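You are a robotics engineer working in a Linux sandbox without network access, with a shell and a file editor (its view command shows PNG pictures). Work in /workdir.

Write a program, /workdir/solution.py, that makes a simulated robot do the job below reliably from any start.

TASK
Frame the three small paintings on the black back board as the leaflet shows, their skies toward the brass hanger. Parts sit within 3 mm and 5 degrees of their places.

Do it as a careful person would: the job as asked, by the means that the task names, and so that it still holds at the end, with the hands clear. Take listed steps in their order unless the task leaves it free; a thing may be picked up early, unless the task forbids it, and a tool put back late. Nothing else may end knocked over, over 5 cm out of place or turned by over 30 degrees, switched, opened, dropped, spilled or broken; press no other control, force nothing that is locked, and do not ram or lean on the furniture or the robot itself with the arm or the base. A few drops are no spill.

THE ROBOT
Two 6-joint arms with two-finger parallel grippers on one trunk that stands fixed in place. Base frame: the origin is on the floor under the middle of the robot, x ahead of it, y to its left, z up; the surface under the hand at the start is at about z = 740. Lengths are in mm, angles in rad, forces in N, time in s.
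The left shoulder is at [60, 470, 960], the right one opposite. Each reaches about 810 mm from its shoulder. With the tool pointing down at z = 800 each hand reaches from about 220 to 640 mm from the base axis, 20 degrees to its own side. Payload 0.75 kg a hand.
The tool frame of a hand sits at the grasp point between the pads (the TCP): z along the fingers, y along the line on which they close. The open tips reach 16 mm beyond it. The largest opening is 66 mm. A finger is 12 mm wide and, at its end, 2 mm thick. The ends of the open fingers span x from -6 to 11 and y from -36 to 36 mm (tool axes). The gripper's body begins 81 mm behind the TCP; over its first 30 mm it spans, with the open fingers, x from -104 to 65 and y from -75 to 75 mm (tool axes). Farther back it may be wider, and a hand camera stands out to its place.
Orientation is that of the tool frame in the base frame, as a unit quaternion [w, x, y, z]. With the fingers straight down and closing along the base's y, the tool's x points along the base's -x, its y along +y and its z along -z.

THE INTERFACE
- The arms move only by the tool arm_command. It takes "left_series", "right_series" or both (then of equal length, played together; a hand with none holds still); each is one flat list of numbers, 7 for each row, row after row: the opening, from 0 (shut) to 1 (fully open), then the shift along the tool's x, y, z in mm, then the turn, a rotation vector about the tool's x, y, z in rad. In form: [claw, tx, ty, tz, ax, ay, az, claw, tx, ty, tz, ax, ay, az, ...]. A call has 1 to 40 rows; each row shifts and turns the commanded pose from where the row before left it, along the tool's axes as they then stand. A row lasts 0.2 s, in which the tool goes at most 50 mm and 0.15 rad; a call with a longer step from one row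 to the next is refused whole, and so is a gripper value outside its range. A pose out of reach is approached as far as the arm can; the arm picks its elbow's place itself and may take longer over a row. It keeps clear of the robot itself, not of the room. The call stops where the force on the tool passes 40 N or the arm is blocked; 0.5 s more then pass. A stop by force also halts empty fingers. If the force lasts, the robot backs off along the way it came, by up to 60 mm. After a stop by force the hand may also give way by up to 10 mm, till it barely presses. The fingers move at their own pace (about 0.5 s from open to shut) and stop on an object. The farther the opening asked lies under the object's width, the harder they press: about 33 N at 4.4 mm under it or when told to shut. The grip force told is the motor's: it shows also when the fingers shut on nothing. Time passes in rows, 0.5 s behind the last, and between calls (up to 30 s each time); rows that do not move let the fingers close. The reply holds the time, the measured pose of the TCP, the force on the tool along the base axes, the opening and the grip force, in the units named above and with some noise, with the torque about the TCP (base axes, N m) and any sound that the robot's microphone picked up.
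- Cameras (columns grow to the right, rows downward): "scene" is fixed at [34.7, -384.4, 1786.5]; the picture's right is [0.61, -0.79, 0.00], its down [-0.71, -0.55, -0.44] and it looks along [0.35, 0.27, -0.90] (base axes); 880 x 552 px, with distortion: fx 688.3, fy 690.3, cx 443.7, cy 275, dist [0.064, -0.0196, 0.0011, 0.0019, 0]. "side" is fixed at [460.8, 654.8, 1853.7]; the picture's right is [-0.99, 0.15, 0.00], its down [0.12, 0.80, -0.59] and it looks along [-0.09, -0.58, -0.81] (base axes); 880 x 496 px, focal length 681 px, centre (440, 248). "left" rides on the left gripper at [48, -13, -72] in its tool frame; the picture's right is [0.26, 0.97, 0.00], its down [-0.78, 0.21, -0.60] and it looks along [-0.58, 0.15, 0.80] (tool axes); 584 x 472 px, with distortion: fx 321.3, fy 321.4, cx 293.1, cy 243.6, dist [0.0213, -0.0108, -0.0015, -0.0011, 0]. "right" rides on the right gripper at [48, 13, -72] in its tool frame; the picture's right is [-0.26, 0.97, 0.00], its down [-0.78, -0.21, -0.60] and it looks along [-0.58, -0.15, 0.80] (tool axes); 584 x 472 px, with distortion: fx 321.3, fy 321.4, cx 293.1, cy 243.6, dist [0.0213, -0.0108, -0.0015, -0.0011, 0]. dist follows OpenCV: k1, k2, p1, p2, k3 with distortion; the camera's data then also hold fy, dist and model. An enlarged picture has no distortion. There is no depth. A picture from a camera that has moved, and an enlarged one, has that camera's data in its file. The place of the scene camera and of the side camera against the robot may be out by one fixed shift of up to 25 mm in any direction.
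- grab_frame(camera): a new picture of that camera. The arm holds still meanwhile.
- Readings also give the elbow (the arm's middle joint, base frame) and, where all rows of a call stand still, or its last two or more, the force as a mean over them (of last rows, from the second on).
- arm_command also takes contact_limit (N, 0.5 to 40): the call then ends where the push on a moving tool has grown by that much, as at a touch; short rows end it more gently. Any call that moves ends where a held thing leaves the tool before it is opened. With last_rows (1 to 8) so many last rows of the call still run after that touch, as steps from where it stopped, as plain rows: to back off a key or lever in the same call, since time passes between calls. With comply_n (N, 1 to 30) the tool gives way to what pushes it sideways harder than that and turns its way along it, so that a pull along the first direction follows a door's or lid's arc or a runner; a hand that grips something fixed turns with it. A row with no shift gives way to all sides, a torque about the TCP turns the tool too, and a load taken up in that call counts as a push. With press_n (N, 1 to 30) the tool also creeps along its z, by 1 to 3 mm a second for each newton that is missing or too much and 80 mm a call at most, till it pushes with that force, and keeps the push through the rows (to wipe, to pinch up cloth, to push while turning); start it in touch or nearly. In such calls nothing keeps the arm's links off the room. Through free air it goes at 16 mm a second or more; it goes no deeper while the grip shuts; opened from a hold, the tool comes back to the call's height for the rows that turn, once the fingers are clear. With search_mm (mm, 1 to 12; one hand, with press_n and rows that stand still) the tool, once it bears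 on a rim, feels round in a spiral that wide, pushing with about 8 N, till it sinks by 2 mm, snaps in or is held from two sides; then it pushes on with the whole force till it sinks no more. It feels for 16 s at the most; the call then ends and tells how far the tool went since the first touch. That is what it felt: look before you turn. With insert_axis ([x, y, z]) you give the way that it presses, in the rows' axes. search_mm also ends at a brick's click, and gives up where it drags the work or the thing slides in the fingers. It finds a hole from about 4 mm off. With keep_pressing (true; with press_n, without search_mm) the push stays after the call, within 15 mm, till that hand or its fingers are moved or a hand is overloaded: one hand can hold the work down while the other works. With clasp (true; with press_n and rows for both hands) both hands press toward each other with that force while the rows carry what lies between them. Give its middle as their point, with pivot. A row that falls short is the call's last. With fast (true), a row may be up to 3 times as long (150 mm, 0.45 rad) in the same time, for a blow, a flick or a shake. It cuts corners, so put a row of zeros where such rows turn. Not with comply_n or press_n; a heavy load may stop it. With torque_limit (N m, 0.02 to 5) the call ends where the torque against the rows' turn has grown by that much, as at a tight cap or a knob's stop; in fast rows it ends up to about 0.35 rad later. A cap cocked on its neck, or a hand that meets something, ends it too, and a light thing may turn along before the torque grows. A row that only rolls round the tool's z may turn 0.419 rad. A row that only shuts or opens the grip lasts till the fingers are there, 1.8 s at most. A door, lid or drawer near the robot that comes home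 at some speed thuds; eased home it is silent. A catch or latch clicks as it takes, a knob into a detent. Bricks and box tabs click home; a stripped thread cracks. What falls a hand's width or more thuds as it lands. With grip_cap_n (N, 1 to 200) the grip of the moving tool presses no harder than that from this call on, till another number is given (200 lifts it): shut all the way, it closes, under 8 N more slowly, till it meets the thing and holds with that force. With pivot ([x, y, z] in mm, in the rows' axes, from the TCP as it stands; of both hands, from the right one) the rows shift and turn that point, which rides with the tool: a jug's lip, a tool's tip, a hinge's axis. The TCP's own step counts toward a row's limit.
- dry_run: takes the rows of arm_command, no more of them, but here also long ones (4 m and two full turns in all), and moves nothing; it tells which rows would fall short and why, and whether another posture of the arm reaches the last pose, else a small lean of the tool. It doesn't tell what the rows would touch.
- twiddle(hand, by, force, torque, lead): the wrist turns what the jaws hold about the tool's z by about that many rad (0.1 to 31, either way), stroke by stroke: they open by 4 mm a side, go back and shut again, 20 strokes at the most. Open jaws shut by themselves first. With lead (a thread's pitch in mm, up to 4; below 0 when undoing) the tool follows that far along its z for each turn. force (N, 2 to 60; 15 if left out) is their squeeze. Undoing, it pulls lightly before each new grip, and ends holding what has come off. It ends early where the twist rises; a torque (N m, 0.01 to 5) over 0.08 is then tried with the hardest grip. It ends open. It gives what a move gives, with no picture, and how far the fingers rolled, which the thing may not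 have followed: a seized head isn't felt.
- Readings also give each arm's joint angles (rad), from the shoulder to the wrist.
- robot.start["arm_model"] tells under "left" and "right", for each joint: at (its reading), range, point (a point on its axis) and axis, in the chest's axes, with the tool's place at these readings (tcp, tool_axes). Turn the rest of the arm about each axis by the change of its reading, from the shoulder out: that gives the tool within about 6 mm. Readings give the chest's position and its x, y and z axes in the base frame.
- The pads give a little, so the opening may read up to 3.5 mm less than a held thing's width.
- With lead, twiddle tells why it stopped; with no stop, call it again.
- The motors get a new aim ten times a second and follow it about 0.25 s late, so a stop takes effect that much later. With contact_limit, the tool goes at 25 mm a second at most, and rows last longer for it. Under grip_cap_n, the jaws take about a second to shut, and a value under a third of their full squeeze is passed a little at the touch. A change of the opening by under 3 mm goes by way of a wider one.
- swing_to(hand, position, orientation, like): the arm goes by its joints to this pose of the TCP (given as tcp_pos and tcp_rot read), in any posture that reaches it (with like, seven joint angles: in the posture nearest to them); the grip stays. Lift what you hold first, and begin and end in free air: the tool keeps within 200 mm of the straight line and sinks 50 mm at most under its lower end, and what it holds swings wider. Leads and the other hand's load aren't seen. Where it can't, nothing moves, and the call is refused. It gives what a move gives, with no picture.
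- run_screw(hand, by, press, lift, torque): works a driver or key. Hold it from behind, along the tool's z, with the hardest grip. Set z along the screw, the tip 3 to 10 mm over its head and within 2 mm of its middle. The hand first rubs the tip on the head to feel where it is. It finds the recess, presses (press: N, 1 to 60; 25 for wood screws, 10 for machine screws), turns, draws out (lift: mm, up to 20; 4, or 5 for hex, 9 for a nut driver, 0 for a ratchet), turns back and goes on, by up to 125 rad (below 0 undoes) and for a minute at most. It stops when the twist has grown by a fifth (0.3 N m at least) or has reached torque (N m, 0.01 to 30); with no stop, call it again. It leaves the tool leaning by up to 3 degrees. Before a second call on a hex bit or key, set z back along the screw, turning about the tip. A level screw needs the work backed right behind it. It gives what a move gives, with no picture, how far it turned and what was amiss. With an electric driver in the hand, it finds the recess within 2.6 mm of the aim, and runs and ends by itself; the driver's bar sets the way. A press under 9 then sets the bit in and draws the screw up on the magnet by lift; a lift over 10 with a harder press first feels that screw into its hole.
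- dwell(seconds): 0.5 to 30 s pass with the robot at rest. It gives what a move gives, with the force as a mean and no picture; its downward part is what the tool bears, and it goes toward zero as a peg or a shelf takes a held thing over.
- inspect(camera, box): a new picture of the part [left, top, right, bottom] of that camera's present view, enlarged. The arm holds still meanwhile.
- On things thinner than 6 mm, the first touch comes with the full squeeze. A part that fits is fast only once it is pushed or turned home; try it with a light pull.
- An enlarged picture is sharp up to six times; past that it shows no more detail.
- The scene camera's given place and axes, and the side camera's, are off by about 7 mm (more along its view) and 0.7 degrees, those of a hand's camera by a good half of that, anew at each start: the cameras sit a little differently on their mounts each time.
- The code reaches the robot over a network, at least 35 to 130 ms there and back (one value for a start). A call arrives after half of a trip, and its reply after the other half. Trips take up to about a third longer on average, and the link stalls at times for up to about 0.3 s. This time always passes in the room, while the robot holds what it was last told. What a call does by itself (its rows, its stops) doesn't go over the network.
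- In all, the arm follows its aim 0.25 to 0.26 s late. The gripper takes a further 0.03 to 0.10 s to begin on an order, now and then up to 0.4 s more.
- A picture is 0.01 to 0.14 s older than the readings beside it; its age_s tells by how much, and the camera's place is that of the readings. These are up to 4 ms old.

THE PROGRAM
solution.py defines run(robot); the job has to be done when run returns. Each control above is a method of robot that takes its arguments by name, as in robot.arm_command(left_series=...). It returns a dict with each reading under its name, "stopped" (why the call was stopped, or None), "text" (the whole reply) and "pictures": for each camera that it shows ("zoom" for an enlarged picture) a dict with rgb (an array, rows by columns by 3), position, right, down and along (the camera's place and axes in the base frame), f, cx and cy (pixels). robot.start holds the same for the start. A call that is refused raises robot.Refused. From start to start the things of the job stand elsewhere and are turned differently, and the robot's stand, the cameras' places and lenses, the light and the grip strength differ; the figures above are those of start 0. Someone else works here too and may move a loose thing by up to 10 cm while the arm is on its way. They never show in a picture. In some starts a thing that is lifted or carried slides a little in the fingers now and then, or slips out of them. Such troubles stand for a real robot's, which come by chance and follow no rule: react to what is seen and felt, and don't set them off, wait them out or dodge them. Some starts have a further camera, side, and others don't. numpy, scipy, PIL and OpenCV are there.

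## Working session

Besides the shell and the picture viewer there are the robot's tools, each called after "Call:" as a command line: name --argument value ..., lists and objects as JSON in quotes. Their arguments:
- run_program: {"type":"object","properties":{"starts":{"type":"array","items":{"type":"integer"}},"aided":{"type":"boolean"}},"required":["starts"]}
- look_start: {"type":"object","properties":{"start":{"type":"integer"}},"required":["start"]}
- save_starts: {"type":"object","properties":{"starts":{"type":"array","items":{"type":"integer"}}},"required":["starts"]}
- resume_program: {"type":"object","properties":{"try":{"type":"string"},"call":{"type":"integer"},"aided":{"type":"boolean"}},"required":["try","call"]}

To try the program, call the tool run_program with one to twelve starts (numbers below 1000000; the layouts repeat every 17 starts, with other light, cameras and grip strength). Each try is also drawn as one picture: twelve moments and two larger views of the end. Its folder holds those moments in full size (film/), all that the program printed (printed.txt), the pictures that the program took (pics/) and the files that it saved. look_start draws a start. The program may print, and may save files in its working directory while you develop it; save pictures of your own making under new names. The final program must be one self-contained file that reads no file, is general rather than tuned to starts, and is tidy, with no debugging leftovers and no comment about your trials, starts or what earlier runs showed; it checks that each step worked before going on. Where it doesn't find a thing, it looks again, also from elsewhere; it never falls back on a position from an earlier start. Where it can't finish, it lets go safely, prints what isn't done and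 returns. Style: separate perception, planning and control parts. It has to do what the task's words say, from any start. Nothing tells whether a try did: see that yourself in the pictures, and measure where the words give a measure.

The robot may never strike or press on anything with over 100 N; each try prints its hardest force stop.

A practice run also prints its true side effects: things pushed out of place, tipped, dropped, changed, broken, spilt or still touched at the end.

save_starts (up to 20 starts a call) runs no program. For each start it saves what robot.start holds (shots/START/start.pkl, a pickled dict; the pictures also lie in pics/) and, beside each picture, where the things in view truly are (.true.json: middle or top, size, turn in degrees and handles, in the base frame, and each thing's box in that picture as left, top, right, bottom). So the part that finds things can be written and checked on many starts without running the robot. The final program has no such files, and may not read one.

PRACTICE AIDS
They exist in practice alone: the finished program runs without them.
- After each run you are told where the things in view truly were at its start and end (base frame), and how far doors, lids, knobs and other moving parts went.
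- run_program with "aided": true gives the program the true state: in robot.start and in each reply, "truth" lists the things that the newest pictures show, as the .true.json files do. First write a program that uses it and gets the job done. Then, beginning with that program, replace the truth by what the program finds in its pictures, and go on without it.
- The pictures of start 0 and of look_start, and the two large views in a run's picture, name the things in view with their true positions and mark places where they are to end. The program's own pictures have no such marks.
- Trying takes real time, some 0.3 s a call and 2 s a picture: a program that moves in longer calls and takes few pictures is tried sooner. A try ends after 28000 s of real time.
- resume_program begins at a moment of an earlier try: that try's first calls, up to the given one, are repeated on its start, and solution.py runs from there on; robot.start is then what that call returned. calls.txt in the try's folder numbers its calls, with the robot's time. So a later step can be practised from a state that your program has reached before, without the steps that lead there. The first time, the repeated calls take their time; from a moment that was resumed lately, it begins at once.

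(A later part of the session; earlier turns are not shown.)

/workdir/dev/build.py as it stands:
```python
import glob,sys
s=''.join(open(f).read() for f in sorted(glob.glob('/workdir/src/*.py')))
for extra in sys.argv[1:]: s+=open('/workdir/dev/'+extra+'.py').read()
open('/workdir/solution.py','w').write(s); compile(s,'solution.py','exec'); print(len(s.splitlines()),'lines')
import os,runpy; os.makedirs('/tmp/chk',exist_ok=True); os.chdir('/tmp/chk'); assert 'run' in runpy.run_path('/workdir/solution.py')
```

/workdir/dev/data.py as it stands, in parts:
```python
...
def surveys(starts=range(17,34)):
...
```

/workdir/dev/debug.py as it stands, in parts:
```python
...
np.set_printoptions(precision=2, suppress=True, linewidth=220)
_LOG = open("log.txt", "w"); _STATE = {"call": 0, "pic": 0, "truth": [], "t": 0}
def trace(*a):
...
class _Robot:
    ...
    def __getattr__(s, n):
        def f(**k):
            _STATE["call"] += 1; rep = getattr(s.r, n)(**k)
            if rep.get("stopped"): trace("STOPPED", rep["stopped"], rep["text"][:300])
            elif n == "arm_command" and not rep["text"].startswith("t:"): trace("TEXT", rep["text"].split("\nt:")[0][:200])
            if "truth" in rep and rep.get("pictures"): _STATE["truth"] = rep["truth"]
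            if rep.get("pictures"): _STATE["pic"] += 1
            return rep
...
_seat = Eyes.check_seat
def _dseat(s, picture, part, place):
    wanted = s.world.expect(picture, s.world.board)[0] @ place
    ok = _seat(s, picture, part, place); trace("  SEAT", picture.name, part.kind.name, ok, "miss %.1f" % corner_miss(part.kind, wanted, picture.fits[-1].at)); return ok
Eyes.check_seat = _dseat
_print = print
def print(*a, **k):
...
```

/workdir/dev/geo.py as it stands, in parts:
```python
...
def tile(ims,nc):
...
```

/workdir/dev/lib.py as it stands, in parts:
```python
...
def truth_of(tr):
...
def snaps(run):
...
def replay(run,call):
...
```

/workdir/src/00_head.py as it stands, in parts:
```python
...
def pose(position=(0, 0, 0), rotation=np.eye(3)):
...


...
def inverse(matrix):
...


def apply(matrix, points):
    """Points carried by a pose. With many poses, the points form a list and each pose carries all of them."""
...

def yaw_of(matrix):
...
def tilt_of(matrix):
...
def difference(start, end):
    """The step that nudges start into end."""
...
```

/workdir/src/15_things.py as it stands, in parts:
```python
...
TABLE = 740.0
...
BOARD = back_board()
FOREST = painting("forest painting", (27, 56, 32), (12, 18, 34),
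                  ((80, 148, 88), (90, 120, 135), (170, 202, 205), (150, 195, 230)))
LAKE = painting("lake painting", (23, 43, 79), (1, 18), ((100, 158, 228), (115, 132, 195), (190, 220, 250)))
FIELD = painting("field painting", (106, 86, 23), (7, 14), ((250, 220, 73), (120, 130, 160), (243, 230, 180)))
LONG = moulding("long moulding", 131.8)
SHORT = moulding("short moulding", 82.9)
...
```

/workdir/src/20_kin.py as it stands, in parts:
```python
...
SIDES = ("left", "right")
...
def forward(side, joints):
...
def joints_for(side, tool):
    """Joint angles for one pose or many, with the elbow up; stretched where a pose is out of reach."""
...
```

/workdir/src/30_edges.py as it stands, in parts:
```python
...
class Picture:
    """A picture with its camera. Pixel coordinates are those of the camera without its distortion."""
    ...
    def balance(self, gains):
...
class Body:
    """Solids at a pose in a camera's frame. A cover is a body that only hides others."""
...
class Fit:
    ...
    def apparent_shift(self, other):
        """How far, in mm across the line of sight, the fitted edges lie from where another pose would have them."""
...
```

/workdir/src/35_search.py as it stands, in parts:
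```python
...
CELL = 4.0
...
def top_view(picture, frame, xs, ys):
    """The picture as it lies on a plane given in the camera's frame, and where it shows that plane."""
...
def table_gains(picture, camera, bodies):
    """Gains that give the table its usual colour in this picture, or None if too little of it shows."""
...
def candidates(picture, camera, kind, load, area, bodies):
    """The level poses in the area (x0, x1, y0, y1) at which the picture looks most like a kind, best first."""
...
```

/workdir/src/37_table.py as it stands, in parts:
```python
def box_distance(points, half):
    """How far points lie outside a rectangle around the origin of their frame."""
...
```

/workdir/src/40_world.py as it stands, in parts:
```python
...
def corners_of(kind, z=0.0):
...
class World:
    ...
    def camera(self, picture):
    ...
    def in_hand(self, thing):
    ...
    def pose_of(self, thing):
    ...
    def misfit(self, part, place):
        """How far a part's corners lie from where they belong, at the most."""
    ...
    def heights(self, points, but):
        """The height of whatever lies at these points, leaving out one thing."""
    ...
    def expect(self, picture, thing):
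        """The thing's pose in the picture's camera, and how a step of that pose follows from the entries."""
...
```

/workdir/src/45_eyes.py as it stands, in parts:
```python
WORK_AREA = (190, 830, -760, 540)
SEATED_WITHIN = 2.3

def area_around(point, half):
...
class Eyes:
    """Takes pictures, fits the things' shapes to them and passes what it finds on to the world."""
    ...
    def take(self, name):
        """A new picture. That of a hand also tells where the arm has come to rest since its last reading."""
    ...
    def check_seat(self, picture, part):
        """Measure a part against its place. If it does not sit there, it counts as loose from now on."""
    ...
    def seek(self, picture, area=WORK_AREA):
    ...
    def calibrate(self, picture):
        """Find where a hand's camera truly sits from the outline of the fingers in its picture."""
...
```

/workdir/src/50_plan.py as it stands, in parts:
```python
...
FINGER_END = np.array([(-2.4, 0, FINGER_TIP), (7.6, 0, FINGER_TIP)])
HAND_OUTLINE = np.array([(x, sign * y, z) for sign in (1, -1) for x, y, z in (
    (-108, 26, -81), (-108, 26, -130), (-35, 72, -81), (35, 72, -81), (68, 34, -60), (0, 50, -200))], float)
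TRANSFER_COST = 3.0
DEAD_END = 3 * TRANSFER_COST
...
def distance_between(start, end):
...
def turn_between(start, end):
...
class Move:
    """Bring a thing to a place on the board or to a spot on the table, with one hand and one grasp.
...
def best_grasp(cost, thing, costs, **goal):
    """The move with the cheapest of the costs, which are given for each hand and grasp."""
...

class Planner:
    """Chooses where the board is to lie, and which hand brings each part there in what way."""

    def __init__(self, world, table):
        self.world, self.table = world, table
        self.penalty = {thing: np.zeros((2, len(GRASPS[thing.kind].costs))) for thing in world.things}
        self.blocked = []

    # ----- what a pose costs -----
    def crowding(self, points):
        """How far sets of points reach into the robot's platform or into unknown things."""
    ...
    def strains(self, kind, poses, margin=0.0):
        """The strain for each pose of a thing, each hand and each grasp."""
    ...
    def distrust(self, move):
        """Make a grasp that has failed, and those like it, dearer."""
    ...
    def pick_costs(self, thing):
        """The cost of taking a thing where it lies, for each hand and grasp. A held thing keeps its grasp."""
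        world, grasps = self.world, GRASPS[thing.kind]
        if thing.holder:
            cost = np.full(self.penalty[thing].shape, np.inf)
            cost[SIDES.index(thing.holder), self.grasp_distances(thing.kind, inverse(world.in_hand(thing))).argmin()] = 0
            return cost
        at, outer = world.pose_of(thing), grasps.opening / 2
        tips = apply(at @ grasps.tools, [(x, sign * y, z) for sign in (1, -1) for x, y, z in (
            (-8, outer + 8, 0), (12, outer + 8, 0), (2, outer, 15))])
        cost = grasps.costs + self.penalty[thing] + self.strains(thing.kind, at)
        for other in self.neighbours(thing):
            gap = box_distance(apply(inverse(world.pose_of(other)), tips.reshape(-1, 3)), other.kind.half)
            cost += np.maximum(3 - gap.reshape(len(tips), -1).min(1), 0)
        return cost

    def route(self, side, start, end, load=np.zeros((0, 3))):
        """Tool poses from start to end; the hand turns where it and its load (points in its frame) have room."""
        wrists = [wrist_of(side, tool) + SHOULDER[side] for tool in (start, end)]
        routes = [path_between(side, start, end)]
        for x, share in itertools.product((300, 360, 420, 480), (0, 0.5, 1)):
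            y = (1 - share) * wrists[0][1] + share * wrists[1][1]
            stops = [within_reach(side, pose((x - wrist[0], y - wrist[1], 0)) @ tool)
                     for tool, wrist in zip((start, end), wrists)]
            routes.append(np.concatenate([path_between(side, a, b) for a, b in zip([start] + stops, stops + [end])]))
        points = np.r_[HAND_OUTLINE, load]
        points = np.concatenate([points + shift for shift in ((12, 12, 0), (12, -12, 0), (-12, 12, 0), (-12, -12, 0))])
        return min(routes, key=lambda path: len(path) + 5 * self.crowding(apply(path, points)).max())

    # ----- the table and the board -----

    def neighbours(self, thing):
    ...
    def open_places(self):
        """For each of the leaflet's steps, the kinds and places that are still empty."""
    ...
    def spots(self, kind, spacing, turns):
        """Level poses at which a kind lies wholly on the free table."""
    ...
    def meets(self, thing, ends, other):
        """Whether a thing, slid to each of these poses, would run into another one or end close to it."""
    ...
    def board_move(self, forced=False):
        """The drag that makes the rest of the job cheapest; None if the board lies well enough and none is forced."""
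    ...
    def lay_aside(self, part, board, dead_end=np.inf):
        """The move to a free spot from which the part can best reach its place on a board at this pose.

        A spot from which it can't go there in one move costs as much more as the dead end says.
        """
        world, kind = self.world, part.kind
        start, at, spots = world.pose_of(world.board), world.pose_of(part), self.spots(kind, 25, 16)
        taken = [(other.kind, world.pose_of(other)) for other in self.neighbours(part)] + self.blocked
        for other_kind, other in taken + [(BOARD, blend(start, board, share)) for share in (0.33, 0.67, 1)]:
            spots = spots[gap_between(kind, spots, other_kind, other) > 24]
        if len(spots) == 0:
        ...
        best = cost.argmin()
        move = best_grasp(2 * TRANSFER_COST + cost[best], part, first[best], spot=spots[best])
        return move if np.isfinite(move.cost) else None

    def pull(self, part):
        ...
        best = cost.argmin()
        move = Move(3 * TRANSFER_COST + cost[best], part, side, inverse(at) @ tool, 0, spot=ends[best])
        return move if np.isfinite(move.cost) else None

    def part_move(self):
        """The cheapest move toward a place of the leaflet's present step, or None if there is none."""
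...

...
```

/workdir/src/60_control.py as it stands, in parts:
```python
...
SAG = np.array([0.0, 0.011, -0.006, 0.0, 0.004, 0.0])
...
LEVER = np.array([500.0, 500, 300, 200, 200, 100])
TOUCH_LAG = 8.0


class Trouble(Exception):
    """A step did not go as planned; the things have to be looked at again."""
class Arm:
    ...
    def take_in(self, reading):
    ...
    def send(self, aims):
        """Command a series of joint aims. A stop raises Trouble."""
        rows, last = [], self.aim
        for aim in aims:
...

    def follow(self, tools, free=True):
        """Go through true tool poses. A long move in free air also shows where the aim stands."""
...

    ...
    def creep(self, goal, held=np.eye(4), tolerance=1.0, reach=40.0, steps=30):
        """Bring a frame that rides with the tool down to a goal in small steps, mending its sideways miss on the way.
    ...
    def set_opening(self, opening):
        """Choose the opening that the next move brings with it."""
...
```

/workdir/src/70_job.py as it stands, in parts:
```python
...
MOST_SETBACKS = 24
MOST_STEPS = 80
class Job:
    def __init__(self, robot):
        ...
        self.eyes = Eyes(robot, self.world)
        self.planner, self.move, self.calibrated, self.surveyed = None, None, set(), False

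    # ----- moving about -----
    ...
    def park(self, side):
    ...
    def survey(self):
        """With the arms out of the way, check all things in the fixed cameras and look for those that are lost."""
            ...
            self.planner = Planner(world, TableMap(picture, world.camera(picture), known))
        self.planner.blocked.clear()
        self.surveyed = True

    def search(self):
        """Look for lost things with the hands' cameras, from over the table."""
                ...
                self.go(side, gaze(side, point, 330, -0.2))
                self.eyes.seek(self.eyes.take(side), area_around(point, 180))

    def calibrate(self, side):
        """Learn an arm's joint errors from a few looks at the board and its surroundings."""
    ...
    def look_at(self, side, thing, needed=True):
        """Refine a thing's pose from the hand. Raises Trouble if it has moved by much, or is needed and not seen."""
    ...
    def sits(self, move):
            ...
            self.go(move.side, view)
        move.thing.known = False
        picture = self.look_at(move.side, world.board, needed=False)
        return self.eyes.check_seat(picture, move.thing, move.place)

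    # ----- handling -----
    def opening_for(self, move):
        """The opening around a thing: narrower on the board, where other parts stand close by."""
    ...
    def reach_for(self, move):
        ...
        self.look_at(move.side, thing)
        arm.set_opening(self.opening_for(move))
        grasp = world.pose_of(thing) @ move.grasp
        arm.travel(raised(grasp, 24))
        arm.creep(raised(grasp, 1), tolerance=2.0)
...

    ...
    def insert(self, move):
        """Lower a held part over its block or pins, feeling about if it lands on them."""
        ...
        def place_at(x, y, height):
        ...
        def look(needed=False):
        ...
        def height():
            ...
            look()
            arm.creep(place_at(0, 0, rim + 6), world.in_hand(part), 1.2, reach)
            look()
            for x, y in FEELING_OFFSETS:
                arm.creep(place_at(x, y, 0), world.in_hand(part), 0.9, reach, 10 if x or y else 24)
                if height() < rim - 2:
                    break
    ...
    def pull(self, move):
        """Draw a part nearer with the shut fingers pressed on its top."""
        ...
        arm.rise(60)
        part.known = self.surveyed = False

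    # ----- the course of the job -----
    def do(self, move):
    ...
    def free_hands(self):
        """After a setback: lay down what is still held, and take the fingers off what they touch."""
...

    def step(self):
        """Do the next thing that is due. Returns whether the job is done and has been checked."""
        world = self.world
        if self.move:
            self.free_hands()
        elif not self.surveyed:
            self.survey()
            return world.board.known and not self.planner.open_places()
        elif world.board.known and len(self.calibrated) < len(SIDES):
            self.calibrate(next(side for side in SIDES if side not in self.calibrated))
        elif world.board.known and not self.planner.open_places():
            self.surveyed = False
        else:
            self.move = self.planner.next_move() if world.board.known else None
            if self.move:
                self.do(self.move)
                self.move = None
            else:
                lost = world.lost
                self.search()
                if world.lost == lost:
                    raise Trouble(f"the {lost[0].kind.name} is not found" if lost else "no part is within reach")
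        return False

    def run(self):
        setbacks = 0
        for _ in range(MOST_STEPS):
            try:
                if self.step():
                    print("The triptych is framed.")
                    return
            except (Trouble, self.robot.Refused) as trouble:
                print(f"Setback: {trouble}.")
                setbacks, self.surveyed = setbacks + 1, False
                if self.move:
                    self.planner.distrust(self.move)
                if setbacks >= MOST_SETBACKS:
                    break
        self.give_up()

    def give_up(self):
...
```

```bash
cd /workdir && python3 - <<'EOF'
import re
def sub(f, a, b, n=1):
    s=open(f).read(); assert s.count(a)==n, (f, a[:60], s.count(a)); open(f,'w').write(s.replace(a,b))

sub('src/45_eyes.py', "SEATED_WITHIN = 2.3", "SEATED_WITHIN = 1.3")

# ---- planner
sub('src/50_plan.py', '''        at, outer = world.pose_of(thing), grasps.opening / 2
        tips = apply(at @ grasps.tools, [(x, sign * y, z) for sign in (1, -1) for x, y, z in (
            (-8, outer + 8, 0), (12, outer + 8, 0), (2, outer, 15))])
        cost = grasps.costs + self.penalty[thing] + self.strains(thing.kind, at)
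        for other in self.neighbours(thing):
            gap = box_distance(apply(inverse(world.pose_of(other)), tips.reshape(-1, 3)), other.kind.half)
            cost += np.maximum(3 - gap.reshape(len(tips), -1).min(1), 0)
        return cost
''', '''        at = world.pose_of(thing)
        cost = grasps.costs + self.penalty[thing] + self.strains(thing.kind, at)
        if thing is not world.board:
            points = apply(at @ grasps.tools, [(x, sign * (grasps.opening / 2 + y), z)
                                               for sign in (1, -1) for x, y, z in FINGER_ROOM])
            cost += np.clip(world.heights(points, thing) - points[..., 2], 0, 3).max(1)
        return cost
''')
sub('src/50_plan.py', '''HAND_OUTLINE = ''', '''FINGER_ROOM = ((-10, 10, 6), (2, 10, 6), (14, 10, 6), (-6, 3, 13), (11, 3, 13))
HAND_OUTLINE = ''')
sub('src/50_plan.py', '''        return min(routes, key=lambda path: len(path) + 5 * self.crowding(apply(path, points)).max())
''', '''        return min(routes, key=lambda path: len(path) + 5 * self.crowding(apply(path, points)).max()
                   + 1000 * max(np.abs(joints_for(side, path)[:, 5]).max() - 2.9, 0))
''')
s=open('src/50_plan.py').read()
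s=s[:s.index('    def part_move(self):')]+'''    def part_move(self, parts):
        """The cheapest move of one of these parts toward a place of the leaflet's present step, or None."""
        world = self.world
        board, moves = world.pose_of(world.board), []
        for part, (kind, place) in itertools.product(parts, self.open_places()[0]):
            if part.kind is kind:
                direct = TRANSFER_COST + self.pick_costs(part) + self.strains(kind, board @ place)
                direct -= TRANSFER_COST * (world.misfit(part, place) < 40)
                moves.append(best_grasp(direct.min(), part, direct, place=place))
        if all(move.cost > 2 * TRANSFER_COST for move in moves):
            for part in parts:
                moves.append(self.lay_aside(part, board) if self.pick_costs(part).min() < np.inf else self.pull(part))
        return cheapest(moves)

    def next_move(self):
        """What to do next, or None if nothing helps. A part that lies on other things comes first."""
        world = self.world
        for part in sorted(filter(world.perched, world.parts), key=lambda part: -world.pose_of(part)[2, 3]):
            move = self.part_move([part]) or self.lay_aside(part, world.pose_of(world.board), DEAD_END)
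            if move:
                return move
        due = [part for part in world.parts if part.loose and part.kind in dict(self.open_places()[0])]
        if not due:
            return None
        move = None if world.seated else self.board_move()
        move = move or self.part_move(due) or self.board_move(forced=True)
        if move and move.thing is world.board:
            in_the_way = [part for part in self.neighbours(world.board) if self.meets(world.board, move.spot, part)]
            return next(filter(None, (self.lay_aside(part, move.spot, DEAD_END) for part in in_the_way)), move)
        return move
'''
s=s.replace('''class Planner:''','''def cheapest(moves):
    return min((move for move in moves if move and np.isfinite(move.cost)), key=lambda move: move.cost, default=None)


class Planner:''')
s=s.replace('''        move = best_grasp(2 * TRANSFER_COST + cost[best], part, first[best], spot=spots[best])
        return move if np.isfinite(move.cost) else None
''','''        return cheapest([best_grasp(2 * TRANSFER_COST + cost[best], part, first[best], spot=spots[best])])
''')
s=s.replace('''        move = Move(3 * TRANSFER_COST + cost[best], part, side, inverse(at) @ tool, 0, spot=ends[best])
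        return move if np.isfinite(move.cost) else None
''','''        return cheapest([Move(3 * TRANSFER_COST + cost[best], part, side, inverse(at) @ tool, 0, spot=ends[best])])
''')
open('src/50_plan.py','w').write(s)

# ---- control
s=open('src/60_control.py').read()
a=s.index('        rows, last = [], self.aim'); b=s.index('    def follow(')
s=s[:a]+'''        path = [self.aim]
        for aim in aims:
            step = np.r_[difference(forward(self.side, path[-1]), forward(self.side, aim)), aim - path[-1]]
            path += list(np.linspace(path[-1], aim, int(np.abs(step / ROW_STEP).max()) + 2)[1:])
        for first in range(0, len(path) - 1, 40):
            piece = path[first:first + 41]
            tools = [forward(self.side, joints) for joints in piece]
            rows = np.ravel([[self.claw, *difference(a, b)] for a, b in zip(tools, tools[1:])])
            reply = self.robot.arm_command(**{self.side + "_series": rows.tolist()})
            self.take_in(reply)
            self.aim = self.joints - SAG if reply["stopped"] else piece[-1]
            if reply["stopped"]:
                raise Trouble(f"the {self.side} arm was stopped: {reply['stopped']}")

'''+s[b:]
s=s.replace("TOUCH_LAG = 8.0\n","ROW_STEP = np.repeat((27.0, 0.08, 0.13), (3, 3, 6))\nTOUCH_LAG = 8.0\n")
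open('src/60_control.py','w').write(s)

# ---- job
sub('src/70_job.py', '''        move.thing.known = False
        picture = self.look_at(move.side, world.board, needed=False)
        return self.eyes.check_seat(picture, move.thing, move.place)
''', '''        move.thing.place = move.place
        return self.eyes.check_seat(self.look_at(move.side, world.board, needed=False), move.thing)
''')
sub('src/70_job.py', '''            arm.creep(place_at(0, 0, rim + 6), world.in_hand(part), 1.2, reach)
            look()
''', '''            arm.creep(place_at(0, 0, rim + 6), world.in_hand(part), 1.2, reach)
            look()
            if height() > rim + 14:
                raise Trouble(f"something is in the way of the {part.kind.name}")
''')
s=open('src/70_job.py').read()
s=s.replace('''        self.planner, self.move, self.calibrated, self.surveyed = None, None, set(), False
''','''        self.planner, self.move, self.calibrated = None, None, set()
        self.survey_due, self.search_due, self.handled = True, True, False
''')
s=s.replace('''        self.planner.blocked.clear()
        self.surveyed = True
''','''        self.planner.blocked.clear()
        self.survey_due, self.search_due, self.handled = False, True, False
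''')
s=s.replace('''                self.eyes.seek(self.eyes.take(side), area_around(point, 180))
''','''                self.eyes.seek(self.eyes.take(side), area_around(point, 180))
        self.search_due = False
''')
s=s.replace('''        arm.set_opening(self.opening_for(move))
        grasp = world.pose_of(thing) @ move.grasp
''','''        arm.set_opening(self.opening_for(move))
        grasp, self.handled = world.pose_of(thing) @ move.grasp, True
''')
s=s.replace("        part.known = self.surveyed = False\n","        part.known, self.survey_due = False, True\n")
a=s.index('    def step(self):')
s=s[:a]+'''    def step(self):
        """Do the next thing that is due. Returns False once nothing more can be done."""
        world = self.world
        if self.move:
            self.free_hands()
        elif self.survey_due or self.handled and not self.planner.open_places():
            self.survey()
        elif world.board.known and len(self.calibrated) < len(SIDES):
            self.calibrate(next(side for side in SIDES if side not in self.calibrated))
        elif world.lost and self.search_due:
            self.search()
        else:
            self.move = self.planner.next_move() if world.board.known and self.planner.open_places() else None
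            if not self.move:
                self.survey_due = self.handled
                return self.survey_due
            self.do(self.move)
            self.move = None
        return True

    def attempt(self, action):
        """Run an action. After a setback the things are looked at again, and the grasp that failed is distrusted."""
        try:
            return action()
        except (Trouble, self.robot.Refused) as trouble:
            print(f"Setback: {trouble}.")
            self.setbacks, self.survey_due = self.setbacks + 1, True
            if self.move:
                self.planner.distrust(self.move)
            return True

    def run(self):
        for _ in range(MOST_STEPS):
            if self.setbacks >= MOST_SETBACKS or not self.attempt(self.step):
                break
        for _ in range(4):
            if self.move:
                self.attempt(self.free_hands)
        for side in SIDES:
            self.attempt(lambda: self.park(side))
        missing = [part.kind.name + ("" if part.known else " (not found)") for part in self.world.parts
                   if part.place is None]
        print("Not done, these parts are not in place: " + ", ".join(missing) if missing else "The triptych is framed.")


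def run(robot):
    Job(robot).run()
'''
s=s.replace("self.planner, self.move, self.calibrated = None, None, set()","self.planner, self.move, self.calibrated, self.setbacks = None, None, set(), 0")
open('src/70_job.py','w').write(s)

# ---- debug
s=open('dev/debug.py').read()
a=s.index('def _dseat'); b=s.index('Eyes.check_seat = _dseat')
s=s[:a]+'''def _dseat(s, picture, part):
    wanted = s.world.expect(picture, s.world.board)[0] @ part.place
    ok = _seat(s, picture, part); f = picture.fits[-1]
    trace("  SEAT", picture.name, part.kind.name, ok, "shift %.1f" % (f.apparent_shift(wanted) if f.samples is not None else -1)); return ok
'''+s[b:]
s=s.replace('''            _STATE["call"] += 1; rep''','''            if _STATE["call"] > _CAP: raise RuntimeError("call cap")
            _STATE["call"] += 1; rep''')
s=s.replace('_LOG = open(','_CAP = 1100; MOST_SETBACKS = 8\n_LOG = open(')
open('dev/debug.py','w').write(s)
EOF
python3 dev/build.py debug && cd dev && python3 p7.py 17 18 19 20 21 22 23 24 25 26 27 28 29 30 31 32 33; cat p6.py | head -30; cat s1.py
```

```text
2021 lines
17 (421,-138,-70):  baR+0->(400,-40,-105) foL+0 laL+10 fiL+25 loR+0 loR+0 shR+0 shR+0->(265,15,90) shL+0 10s
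18 (497,-87,-5):  baR+0->(460,-40,60) fiL+10 laL-18 foL+10->(465,190,23) foL+25 loR+0 loR-10 shR+0 shR+0->(315,40,-90) shL-10 8s
19 (435,-130,-90):  laR+0 foL+25 fiL+0->(265,40,90) fiR+0 loR+0 loR+0 shR+0 PULLshR-20->(511,-167,101) shR+10 4s
20 (515,6,-172):  loL+0->(315,240,-90) baL+12->(400,-20,180) fiL+0 laL+10 foL+18 loL+0 loR+0 shR+0 shR+18 16s
21 (519,-79,-112):  loR+0->(290,-285,-90) baR+0->(420,-40,180) laL+10 fiL+0 foL+25 loR+0 loR+10 shR+0 shR+18 15s
22 (544,-167,22):  baR+0->(460,-200,0) laL+0->(390,90,-158) laR+18 foL+10->(390,90,23) foR+18 fiL+18->(390,115,68) fiR-25 loR+0 loR+18 shR+0 shR+0 11s
23 (509,-47,-85):  baR-12->(440,40,-90) foL+0 laL+0 fiL+18 loL+0 loR+25 shR+0 shR+0->(315,-110,90) shL+10 7s
24 (528,-23,-97):  loR+0->(290,-310,90) baR+12->(440,0,-120) foL-10 laL-10 fiL+18 loR-10 loR+10 shR+0 shR-10->(340,90,68) shL+0 14s
25 (515,-70,-85):  loR+0->(290,-260,-90) baR+0->(400,-20,180) fiL+0 laL+10 foL+18 loR+0 loR-18 shR+0 shR-18 13s
26 (479,-100,-97):  loR+0->(290,-260,-67) baR+0->(380,0,0) foL+0 laL+0 fiL+10 loR+0 loR+0->(340,-460,135) loR-18 shR+0 shR+18 18s
27 (499,-87,-86):  baR+0->(460,-100,-90) foL+0->(465,115,-135) foL+25 laL+0->(390,115,45) laR+25 PULLfiL-30->(562,253,24) fiL+0->(390,115,45) fiR+25 loR+0 loR+0 shR+0 shR+18 15s
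28 (506,-137,15):  baR+0->(460,-180,-15) laL+0->(390,15,-90) laR-10 foL+0->(390,15,-90) foR-10 PULLfiL-15->(499,146,-150) fiL+0->(390,15,90) fiR-10 loR+0 loR+0 shR+0 shR+0 14s
29 (467,2,5):  loR+0->(265,-260,-90) baR+0->(360,-20,0) laL+0 foL+10 fiL+10 loR+0 loR+0 shR+0 shR-10 20s
30 (521,-10,-178):  laL+0->(340,290,0) baL+12->(420,100,120) laL+0 fiL+0 foL+10 loL-10 loR+10 shR+10 shR+0->(365,-60,-45) shL+10 15s
31 (576,-31,-8):  shR-10->(615,-460,23) baR+22->(520,-220,-15) laL+10->(465,15,90) laR+18 PULLfiL-25->(587,335,112) fiL+10->(465,15,90) fiR+18 PULLfoL-30->(558,242,66) foL+10->(465,40,68) foR+18 loR+0 loR+0 shR+0 shR+10 13s
32 (479,-41,-75):  loR+0->(565,-310,-113) baR-12->(400,-40,0) foL+0 laL+10 fiL+25 loR+0 loR+0 shR+0 shR+18 13s
33 (462,-90,-75):  loR+0->(265,-260,90) baR+0->(360,-20,0) foL+0 laL+0 fiL+10 loR+0 loR+0 shR+0 shR+10 18s
from lib import *
ims=[]; LAY={}
for s,log in surveys():
    e=dict(log)['scene']; pic=Picture(e['pictures']['scene']); pic=Picture(e['pictures']['scene'],table_gains(pic,pic.told,[]))
    TR=[truth_of(t) for t in e['truth']]; TR=[t for t in TR if t[0]]
    C=candidates(pic,pic.told,[BOARD],(170,820,-720,520))[BOARD][0]; T=[t for k,t in TR if k is BOARD][0]
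    cam=pose((*(T-C)[:2,3],0))@pic.told
    m=TableMap(pic,cam,TR); LAY[s]=(m._room,m._depth,[(k.name,t) for k,t in TR])
    im=top_view(pic,inverse(cam)@pose((0,0,TABLE)),m.XS,m.YS)[0].clip(0,255)
    im[m._room>0]=im[m._room>0]*0.7+(0,60,0); im[m._depth>0]=im[m._depth>0]*0.7+(70,0,0)
    ims.append(im.astype(np.uint8).transpose(1,0,2)[::-1,::-1,::-1])
pickle.dump(LAY,open('lay.pkl','wb'))
cv2.imwrite('../v/a.png',tile(ims,4))
r=log[0][1]; q=joints_in(r,'left'); print(q,r['left_joint angles'],forward('left',q)[:3,3],r['left_tcp_pos'],joints_for('left',np.array([forward('left',q)]*2))-q)
from lib import *
P=[load_pic(f'runs/015_start17/pics/{n}.png') for n in ('133_left','134_zoom','135_zoom','136_zoom')]
def shape(g):
    so=BOARD.solids[:2]+BOARD.solids[3:5]
    a=np.arange(10)*np.pi/5; c=np.c_[np.cos(a),np.sin(a)]
    for place, signs in itertools.product(((85, 73), (122, 42)), itertools.product((-1, 1), repeat=2)):
        so=so+[Solid([ring(np.multiply(place,signs)+r*c,z) for r,z in ((g['r'],SLAB),(g['r'],g['z1']),(g['r2'],g['z2']))],(235,200,150),(190,145,100),faint=(0,))]
    o=lambda e:rectangle(-70+g['dx']-27+e,-70+g['dx']+27-e,g['dy']-48+e,g['dy']+48-e)
    z=g['dz']+SLAB
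    return so+[Solid([ring(o(0),z),ring(o(0),z+g['h'])],(70,140,80),(27,66,32)),Solid([ring(o(g['rim']),z+g['h']),ring(o(g['rim']),z+g['h']+0.2)],(110,220,110),(27,66,32),faint=(0,))]
g=dict(r=3,z1=17.5,r2=1.5,z2=20.5,dx=0,dy=0,dz=2.5,h=17.8,rim=0.6)
B=flat_pose(419,-49,740,deg(-102))@pose((0,-13,0)); at=inverse(P[0].told)@B
f=fit_bodies(P[0],[Body(shape(g),at)],[0],at,spread(12,3),5); at=f.at; print(f.support)
for it in range(8):
    obs=[]
    for p in P:
        e=EdgeSamples(p,[Body(shape(g),at)],[0],8.0,5.0); f=Fit(at); f.samples=e; obs.append((p,shape,0,f))
    calib.width=3 if it<4 else 1.5
    g,st=calib(obs,g,list(g),lambda grp:(np.eye(6)*1e-3,np.zeros(6))); at=nudged(at,st[0])
cv2.imwrite('v/a.png',tile([draw(p,[Body(shape(g),at)],scale=1.5) for p in P[1:3]],2))
```

```bash
cd /workdir/dev && cat data.py t1.py t2.py t3.py; ls ../runs; python3 - <<'EOF'
from lib import *
for r in ('022_start19','022_start31'):
    sn=snaps(r); print(r,[(c,s['name']) for c,s in sn.items() if s['name'] in('scene','side')][:60])
EOF
```

```text
import glob,pickle
def surveys(starts=range(17,34)):
    for s in starts:
        d=sorted(glob.glob(f'/workdir/runs/0(08|09|10)_start{s}'.replace('(08|09|10)','[01][089]')))[0]
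        yield s,pickle.load(open(d+'/log.pkl','rb'))
from lib import *
run=sys.argv[1]; out=[]
for call in map(int,sys.argv[2:]):
    e,w,p=replay(run,call)
    for th in [w.board]+[t for t in w.parts if t.holder]:
        at,doubt=w.expect(p,th)[0],w.doubt(p,th)
        f=e.fit(p,th,at,2*doubt+spread(0.7,0.5))
        print(call,th.kind.name,'%.2f %.2f %.0f'%(f.support,f.weakest,f.count), 'clar',np.histogram(f.samples.brightness[~f.samples.agrees],[0,.2,.4,.6,.8,1.01])[0])
from lib import *
for run,calls in (('022_start31',(435,440,445,691)),('022_start19',(344,349,356,594,855,867))):
    S=snaps(run)
    for c in calls:
        c=max(k for k in S if k<=c)
        print(run,c,[(t['name'][:5],t['centre'],t['foot_top_z'],t['yaw']) for t in S[c]['truth'] if 'long' in t['name'] or 'back' in t['name']])
from lib import *
import re
# seat checks: true seats, and the same with the place pretended lower at one or both ends
for run in sys.argv[1:]:
    L=open(run_dir(run)+'/log.txt').read().split('\n'); seen=0
    for l in L:
        m=re.match(r'\[(\d+)\]\s+SEAT (\w+) (\w+ \w+)',l)
        if not m: continue
        call=int(m[1])
        if call>900: break
        e,w,p=replay(run,call)
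        kind={k.name:k for k in KINDS}[m[3]]
        if m[2]!='scene':
            cand=[t for t in w.parts if t.kind is kind and t.place is None]
            part,place=min(((t,pl) for t in cand for st in STEPS for k,pl in st if k is kind),key=lambda a:w.misfit(*a)); part.known=True; part.place=place
        else: part=[t for t in w.seated if t.kind is kind][0]
        e.track(p,w.board); out=[]
        h=7.3 if kind in PAINTINGS else 10; arm=40 if kind in PAINTINGS else 85 if kind is LONG else 42
        for dz,pitch,roll in ((0,0,0),(h,0,0),(h/2,h/2/arm,0),(h/2,-h/2/arm,0),(h/2,0,h/2/20)):
            wanted=w.expect(p,w.board)[0]@part.place@pose((0,0,-dz),rot('y',pitch)@rot('x',roll))
            f=e.best_fit(p,part,wanted,(spread((1,1,1.5),(1,.7,.5)),spread(4,(8,4,3))))
            out.append('%.1f'%f.apparent_shift(wanted) if f else 'x')
        print(run[4:],call,m[2],m[3][:6],*out,flush=True)
002_start13
003_start0
004_start0
005_start0
006_start0
007_start0
007_start12
007_start15
008_start17
009_start18
009_start19
009_start20
009_start21
009_start22
009_start23
009_start24
009_start25
009_start26
009_start27
009_start28
009_start29
010_start30
010_start31
010_start32
010_start33
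011_start17
012_start17
013_start17
014_start17
015_start17
016_start18
017_start18
018_start18
019_start17
020_start17
021_start19
021_start31
022_start19
022_start31
022_start19 [(4, 'scene'), (5, 'scene'), (6, 'scene'), (7, 'scene'), (8, 'scene'), (9, 'scene'), (10, 'scene'), (11, 'scene'), (12, 'scene'), (13, 'scene'), (14, 'scene'), (15, 'scene'), (16, 'side'), (17, 'side'), (18, 'side'), (127, 'scene'), (128, 'scene'), (129, 'scene'), (130, 'scene'), (131, 'scene'), (132, 'scene'), (133, 'scene'), (134, 'scene'), (146, 'scene'), (147, 'scene'), (148, 'scene'), (149, 'scene'), (150, 'scene'), (151, 'scene'), (152, 'scene'), (153, 'scene'), (154, 'scene'), (213, 'scene'), (214, 'scene'), (215, 'scene'), (216, 'scene'), (217, 'scene'), (218, 'scene'), (219, 'scene'), (355, 'scene'), (356, 'scene'), (357, 'scene'), (358, 'scene'), (359, 'scene'), (360, 'scene'), (593, 'scene'), (594, 'scene'), (595, 'scene'), (596, 'scene'), (597, 'scene'), (598, 'scene'), (821, 'scene'), (822, 'scene'), (823, 'scene'), (824, 'scene'), (825, 'scene'), (826, 'scene'), (854, 'scene'), (855, 'scene'), (856, 'scene')]
022_start31 [(5, 'scene'), (6, 'scene'), (7, 'scene'), (8, 'scene'), (9, 'scene'), (10, 'scene'), (11, 'scene'), (12, 'scene'), (13, 'scene'), (193, 'scene'), (194, 'scene'), (195, 'scene'), (196, 'scene'), (197, 'scene'), (198, 'scene'), (199, 'scene'), (200, 'scene'), (296, 'scene'), (297, 'scene'), (298, 'scene'), (299, 'scene'), (300, 'scene'), (301, 'scene'), (302, 'scene'), (444, 'scene'), (445, 'scene'), (446, 'scene'), (447, 'scene'), (448, 'scene'), (449, 'scene'), (690, 'scene'), (691, 'scene'), (692, 'scene'), (693, 'scene'), (694, 'scene'), (695, 'scene'), (933, 'scene'), (934, 'scene'), (935, 'scene'), (936, 'scene'), (937, 'scene'), (938, 'scene'), (1162, 'scene'),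 (1163, 'scene'), (1164, 'scene'), (1165, 'scene'), (1166, 'scene'), (1167, 'scene'), (1427, 'scene'), (1428, 'scene'), (1429, 'scene'), (1430, 'scene'), (1431, 'scene'), (1432, 'scene'), (1479, 'scene'), (1480, 'scene'), (1481, 'scene'), (1482, 'scene'), (1483, 'scene'), (1484, 'scene')]
```

```bash
cd /workdir/dev && cat > t4.py <<'EOF'
from lib import *
# rank of the true pose among the candidates in the first survey
for s,log in surveys():
    e=dict(log)['scene']; pic=Picture('scene',e['pictures']['scene']); pic.balance(table_gains(pic,pic.told,[]))
    TR=[truth_of(t) for t in e['truth']]; TR=[t for t in TR if t[0]]
    C=candidates(pic,pic.told,BOARD,[],WORK_AREA,[])[0]; T=[t for k,t in TR if k is BOARD][0]
    cam=pose((*(T-C)[:2,3],0))@pic.told
    bodies=[]; out=[]; t0=time.time()
    for kind in (BOARD,FOREST,LAKE,FIELD,LONG,LONG,SHORT,SHORT):
        G=candidates(pic,cam,kind,[],WORK_AREA,bodies)
        hit=[(i,j) for i,g in enumerate(G) for j,(k,t) in enumerate(TR) if k is kind and distance_between(g,t)<12 and abs(np.sin(turn_between(g,t)))<0.15]
        if hit: i,j=hit[0]; k,t=TR.pop(j); bodies.append(Body(k.solids,inverse(cam)@t)); out.append(f'{i}/{len(G)}')
        else: out.append(f'MISS{kind.name[:4]}')
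    print(s,*out,'%.1fs'%(time.time()-t0),flush=True)
EOF
python3 t4.py
cat > t5.py <<'EOF'
from lib import *
run=sys.argv[1]
for call in map(int,sys.argv[2:]):
    e,w,p=replay(run,call); print(call,p.name,[t.kind.name for t in w.lost])
    _f=Eyes.fit
    def fit(s,pic,th,at,cov):
        f=_f(s,pic,th,at,cov); T=w.camera(pic)@f.at; print('  ',th.kind.name,T[:3,3].round(),np.degrees(yaw_of(T)).round(),'tilt %.0f sup %.2f wk %.2f n %.0f lk %.2f v %.2f'%(np.degrees(tilt_of(T)),f.support,f.weakest,f.count,f.likeness,f.in_view)); return f
    Eyes.fit=fit
    lost=w.lost; e.seek(p); Eyes.fit=_f
    for t in lost: print(t.kind.name,t.known,w.pose_of(t)[:3,3],np.degrees(yaw_of(w.pose_of(t))))
    print([(t['name'][:5],t['centre'],t['yaw']) for t in snaps(run)[call]['truth'] if 'long' in t['name']])
EOF
python3 - <<'EOF'
import sys; sys.path.insert(0,'/workdir/dev')
from lib import *
for r,a,b in (('022_start19',850,900),('022_start31',2500,2700)):
    print(r,[(c,s['name'],sum(not t[0] for t in s['things'])) for c,s in snaps(r).items() if a<c<b])
EOF
```

```text
17 0/17 0/55 0/55 0/55 0/46 3/47 0/64 0/64 3.8s
18 0/13 0/58 0/72 0/50 0/45 0/45 0/68 0/68 4.8s
19 0/20 0/58 0/65 0/53 0/52 5/52 0/82 0/82 3.8s
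20 0/10 0/49 0/70 0/64 0/39 MISSlong 0/63 0/64 4.0s
21 0/18 0/47 0/52 0/75 0/41 0/46 0/79 0/79 3.5s
22 0/20 0/45 0/56 0/57 0/35 MISSlong 0/53 2/53 3.4s
23 0/12 0/51 0/65 0/64 0/53 0/54 0/72 1/72 3.0s
24 0/14 0/56 0/67 0/70 0/46 0/46 0/76 0/76 3.2s
25 0/14 0/57 0/58 0/74 0/41 4/44 0/84 0/83 2.5s
26 0/15 0/49 0/59 0/61 0/42 0/42 0/68 0/69 2.5s
27 0/20 0/54 0/61 0/74 0/53 0/54 0/82 1/82 2.9s
28 0/9 0/56 0/56 0/72 0/50 0/50 0/82 0/83 2.6s
29 0/14 0/58 0/62 0/68 0/43 0/45 0/88 0/88 2.9s
30 0/11 0/50 0/62 1/77 0/38 0/36 0/70 0/71 3.3s
31 0/15 0/44 0/61 0/76 0/33 0/34 0/82 0/83 3.7s
32 0/15 0/54 0/60 0/61 0/45 0/44 0/82 0/81 4.4s
33 0/15 0/60 0/68 0/51 0/50 0/51 0/69 0/68 3.3s
022_start19 [(854, 'scene', 1), (855, 'scene', 1), (856, 'scene', 1), (857, 'scene', 1), (858, 'scene', 1), (859, 'scene', 1), (860, 'scene', 1), (861, 'scene', 1), (862, 'scene', 1), (863, 'side', 1), (864, 'side', 1), (865, 'side', 1), (866, 'side', 1), (867, 'side', 1), (870, 'right', 2), (872, 'right', 1), (874, 'right', 1), (890, 'right', 1), (892, 'right', 1), (894, 'right', 1)]
022_start31 [(2509, 'scene', 0), (2510, 'scene', 0), (2511, 'scene', 0), (2512, 'scene', 0), (2513, 'scene', 0), (2514, 'scene', 0), (2517, 'right', 0), (2519, 'right', 0), (2532, 'right', 0), (2539, 'scene', 1), (2540, 'scene', 1), (2541, 'scene', 1), (2542, 'scene', 1), (2543, 'scene', 1), (2544, 'scene', 2), (2545, 'scene', 2), (2546, 'scene', 2), (2547, 'scene', 2), (2548, 'scene', 2), (2549, 'scene', 2), (2550, 'scene', 2), (2551, 'scene', 2), (2552, 'side', 2), (2553, 'side', 2), (2554, 'side', 2), (2555, 'side', 2), (2556, 'side', 2), (2557, 'side', 2), (2558, 'side', 2), (2559, 'side', 2), (2560, 'side', 2), (2564, 'right', 3), (2566, 'right', 2), (2568, 'right', 2), (2585, 'right', 2), (2587, 'right', 2), (2589, 'right',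 2), (2606, 'right', 2), (2608, 'right', 2), (2610, 'right', 2), (2629, 'right', 2), (2631, 'right', 2), (2633, 'right', 2), (2650, 'right', 2), (2652, 'right', 2), (2654, 'right', 2), (2670, 'right', 2), (2672, 'right', 2), (2674, 'right', 2), (2690, 'right', 2), (2692, 'right', 2), (2694, 'right', 2)]
```

```bash
cd /workdir/dev && cat > t6.py <<'EOF'
from lib import *
ims=[]
for s,log in surveys((17,19,20,22,25,21)):
    e=dict(log)['scene']; pic=Picture('scene',e['pictures']['scene']); pic.balance(table_gains(pic,pic.told,[]))
    TR=[truth_of(t) for t in e['truth']]; TR=[t for t in TR if t[0]]
    C=candidates(pic,pic.told,BOARD,[],WORK_AREA,[])[0]; T=[t for k,t in TR if k is BOARD][0]
    cam=pose((*(T-C)[:2,3],0))@pic.told
    xs,ys=np.arange(150,800,CELL),np.arange(-800,100,CELL)
    im=top_view(pic,inverse(cam)@pose((0,0,TABLE+16)),xs,ys)[0].clip(0,255).astype(np.uint8)
    im=cv2.resize(im,None,fx=3,fy=3,interpolation=cv2.INTER_CUBIC)
    bodies=[Body(k.solids,inverse(cam)@t) for k,t in TR if k not in (LONG,SHORT)]
    G=candidates(pic,cam,LONG,[],WORK_AREA,bodies)
    for i,g in enumerate(G[:7]):
        pts=((apply(g,corners_of(LONG))[:,:2]-(150,-800))/CELL*3+1.5).astype(np.int32)
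        cv2.polylines(im,[pts],True,(255,0,0) if i<2 else (0,0,255),1)
    ims.append(np.ascontiguousarray(im.transpose(1,0,2)[::-1,::-1,::-1]))
    print(s,[(t[:2,3].round(),np.degrees(yaw_of(t)).round()) for k,t in TR if k is LONG])
cv2.imwrite('../v/a.png',tile(ims,2))
EOF
python3 t6.py
```

```text
17 [(array([258., -86.]), np.float64(-94.0)), (array([ 384., -575.]), np.float64(48.0))]
19 [(array([ 260., -175.]), np.float64(-100.0)), (array([ 403., -514.]), np.float64(-167.0))]
20 [(array([289., -24.]), np.float64(-87.0)), (array([ 610., -404.]), np.float64(118.0))]
22 [(array([517.,  14.]), np.float64(-178.0)), (array([ 580., -532.]), np.float64(23.0))]
25 [(array([ 319., -101.]), np.float64(-83.0)), (array([ 428., -437.]), np.float64(-176.0))]
21 [(array([ 349., -162.]), np.float64(-95.0)), (array([ 495., -470.]), np.float64(139.0))]
```

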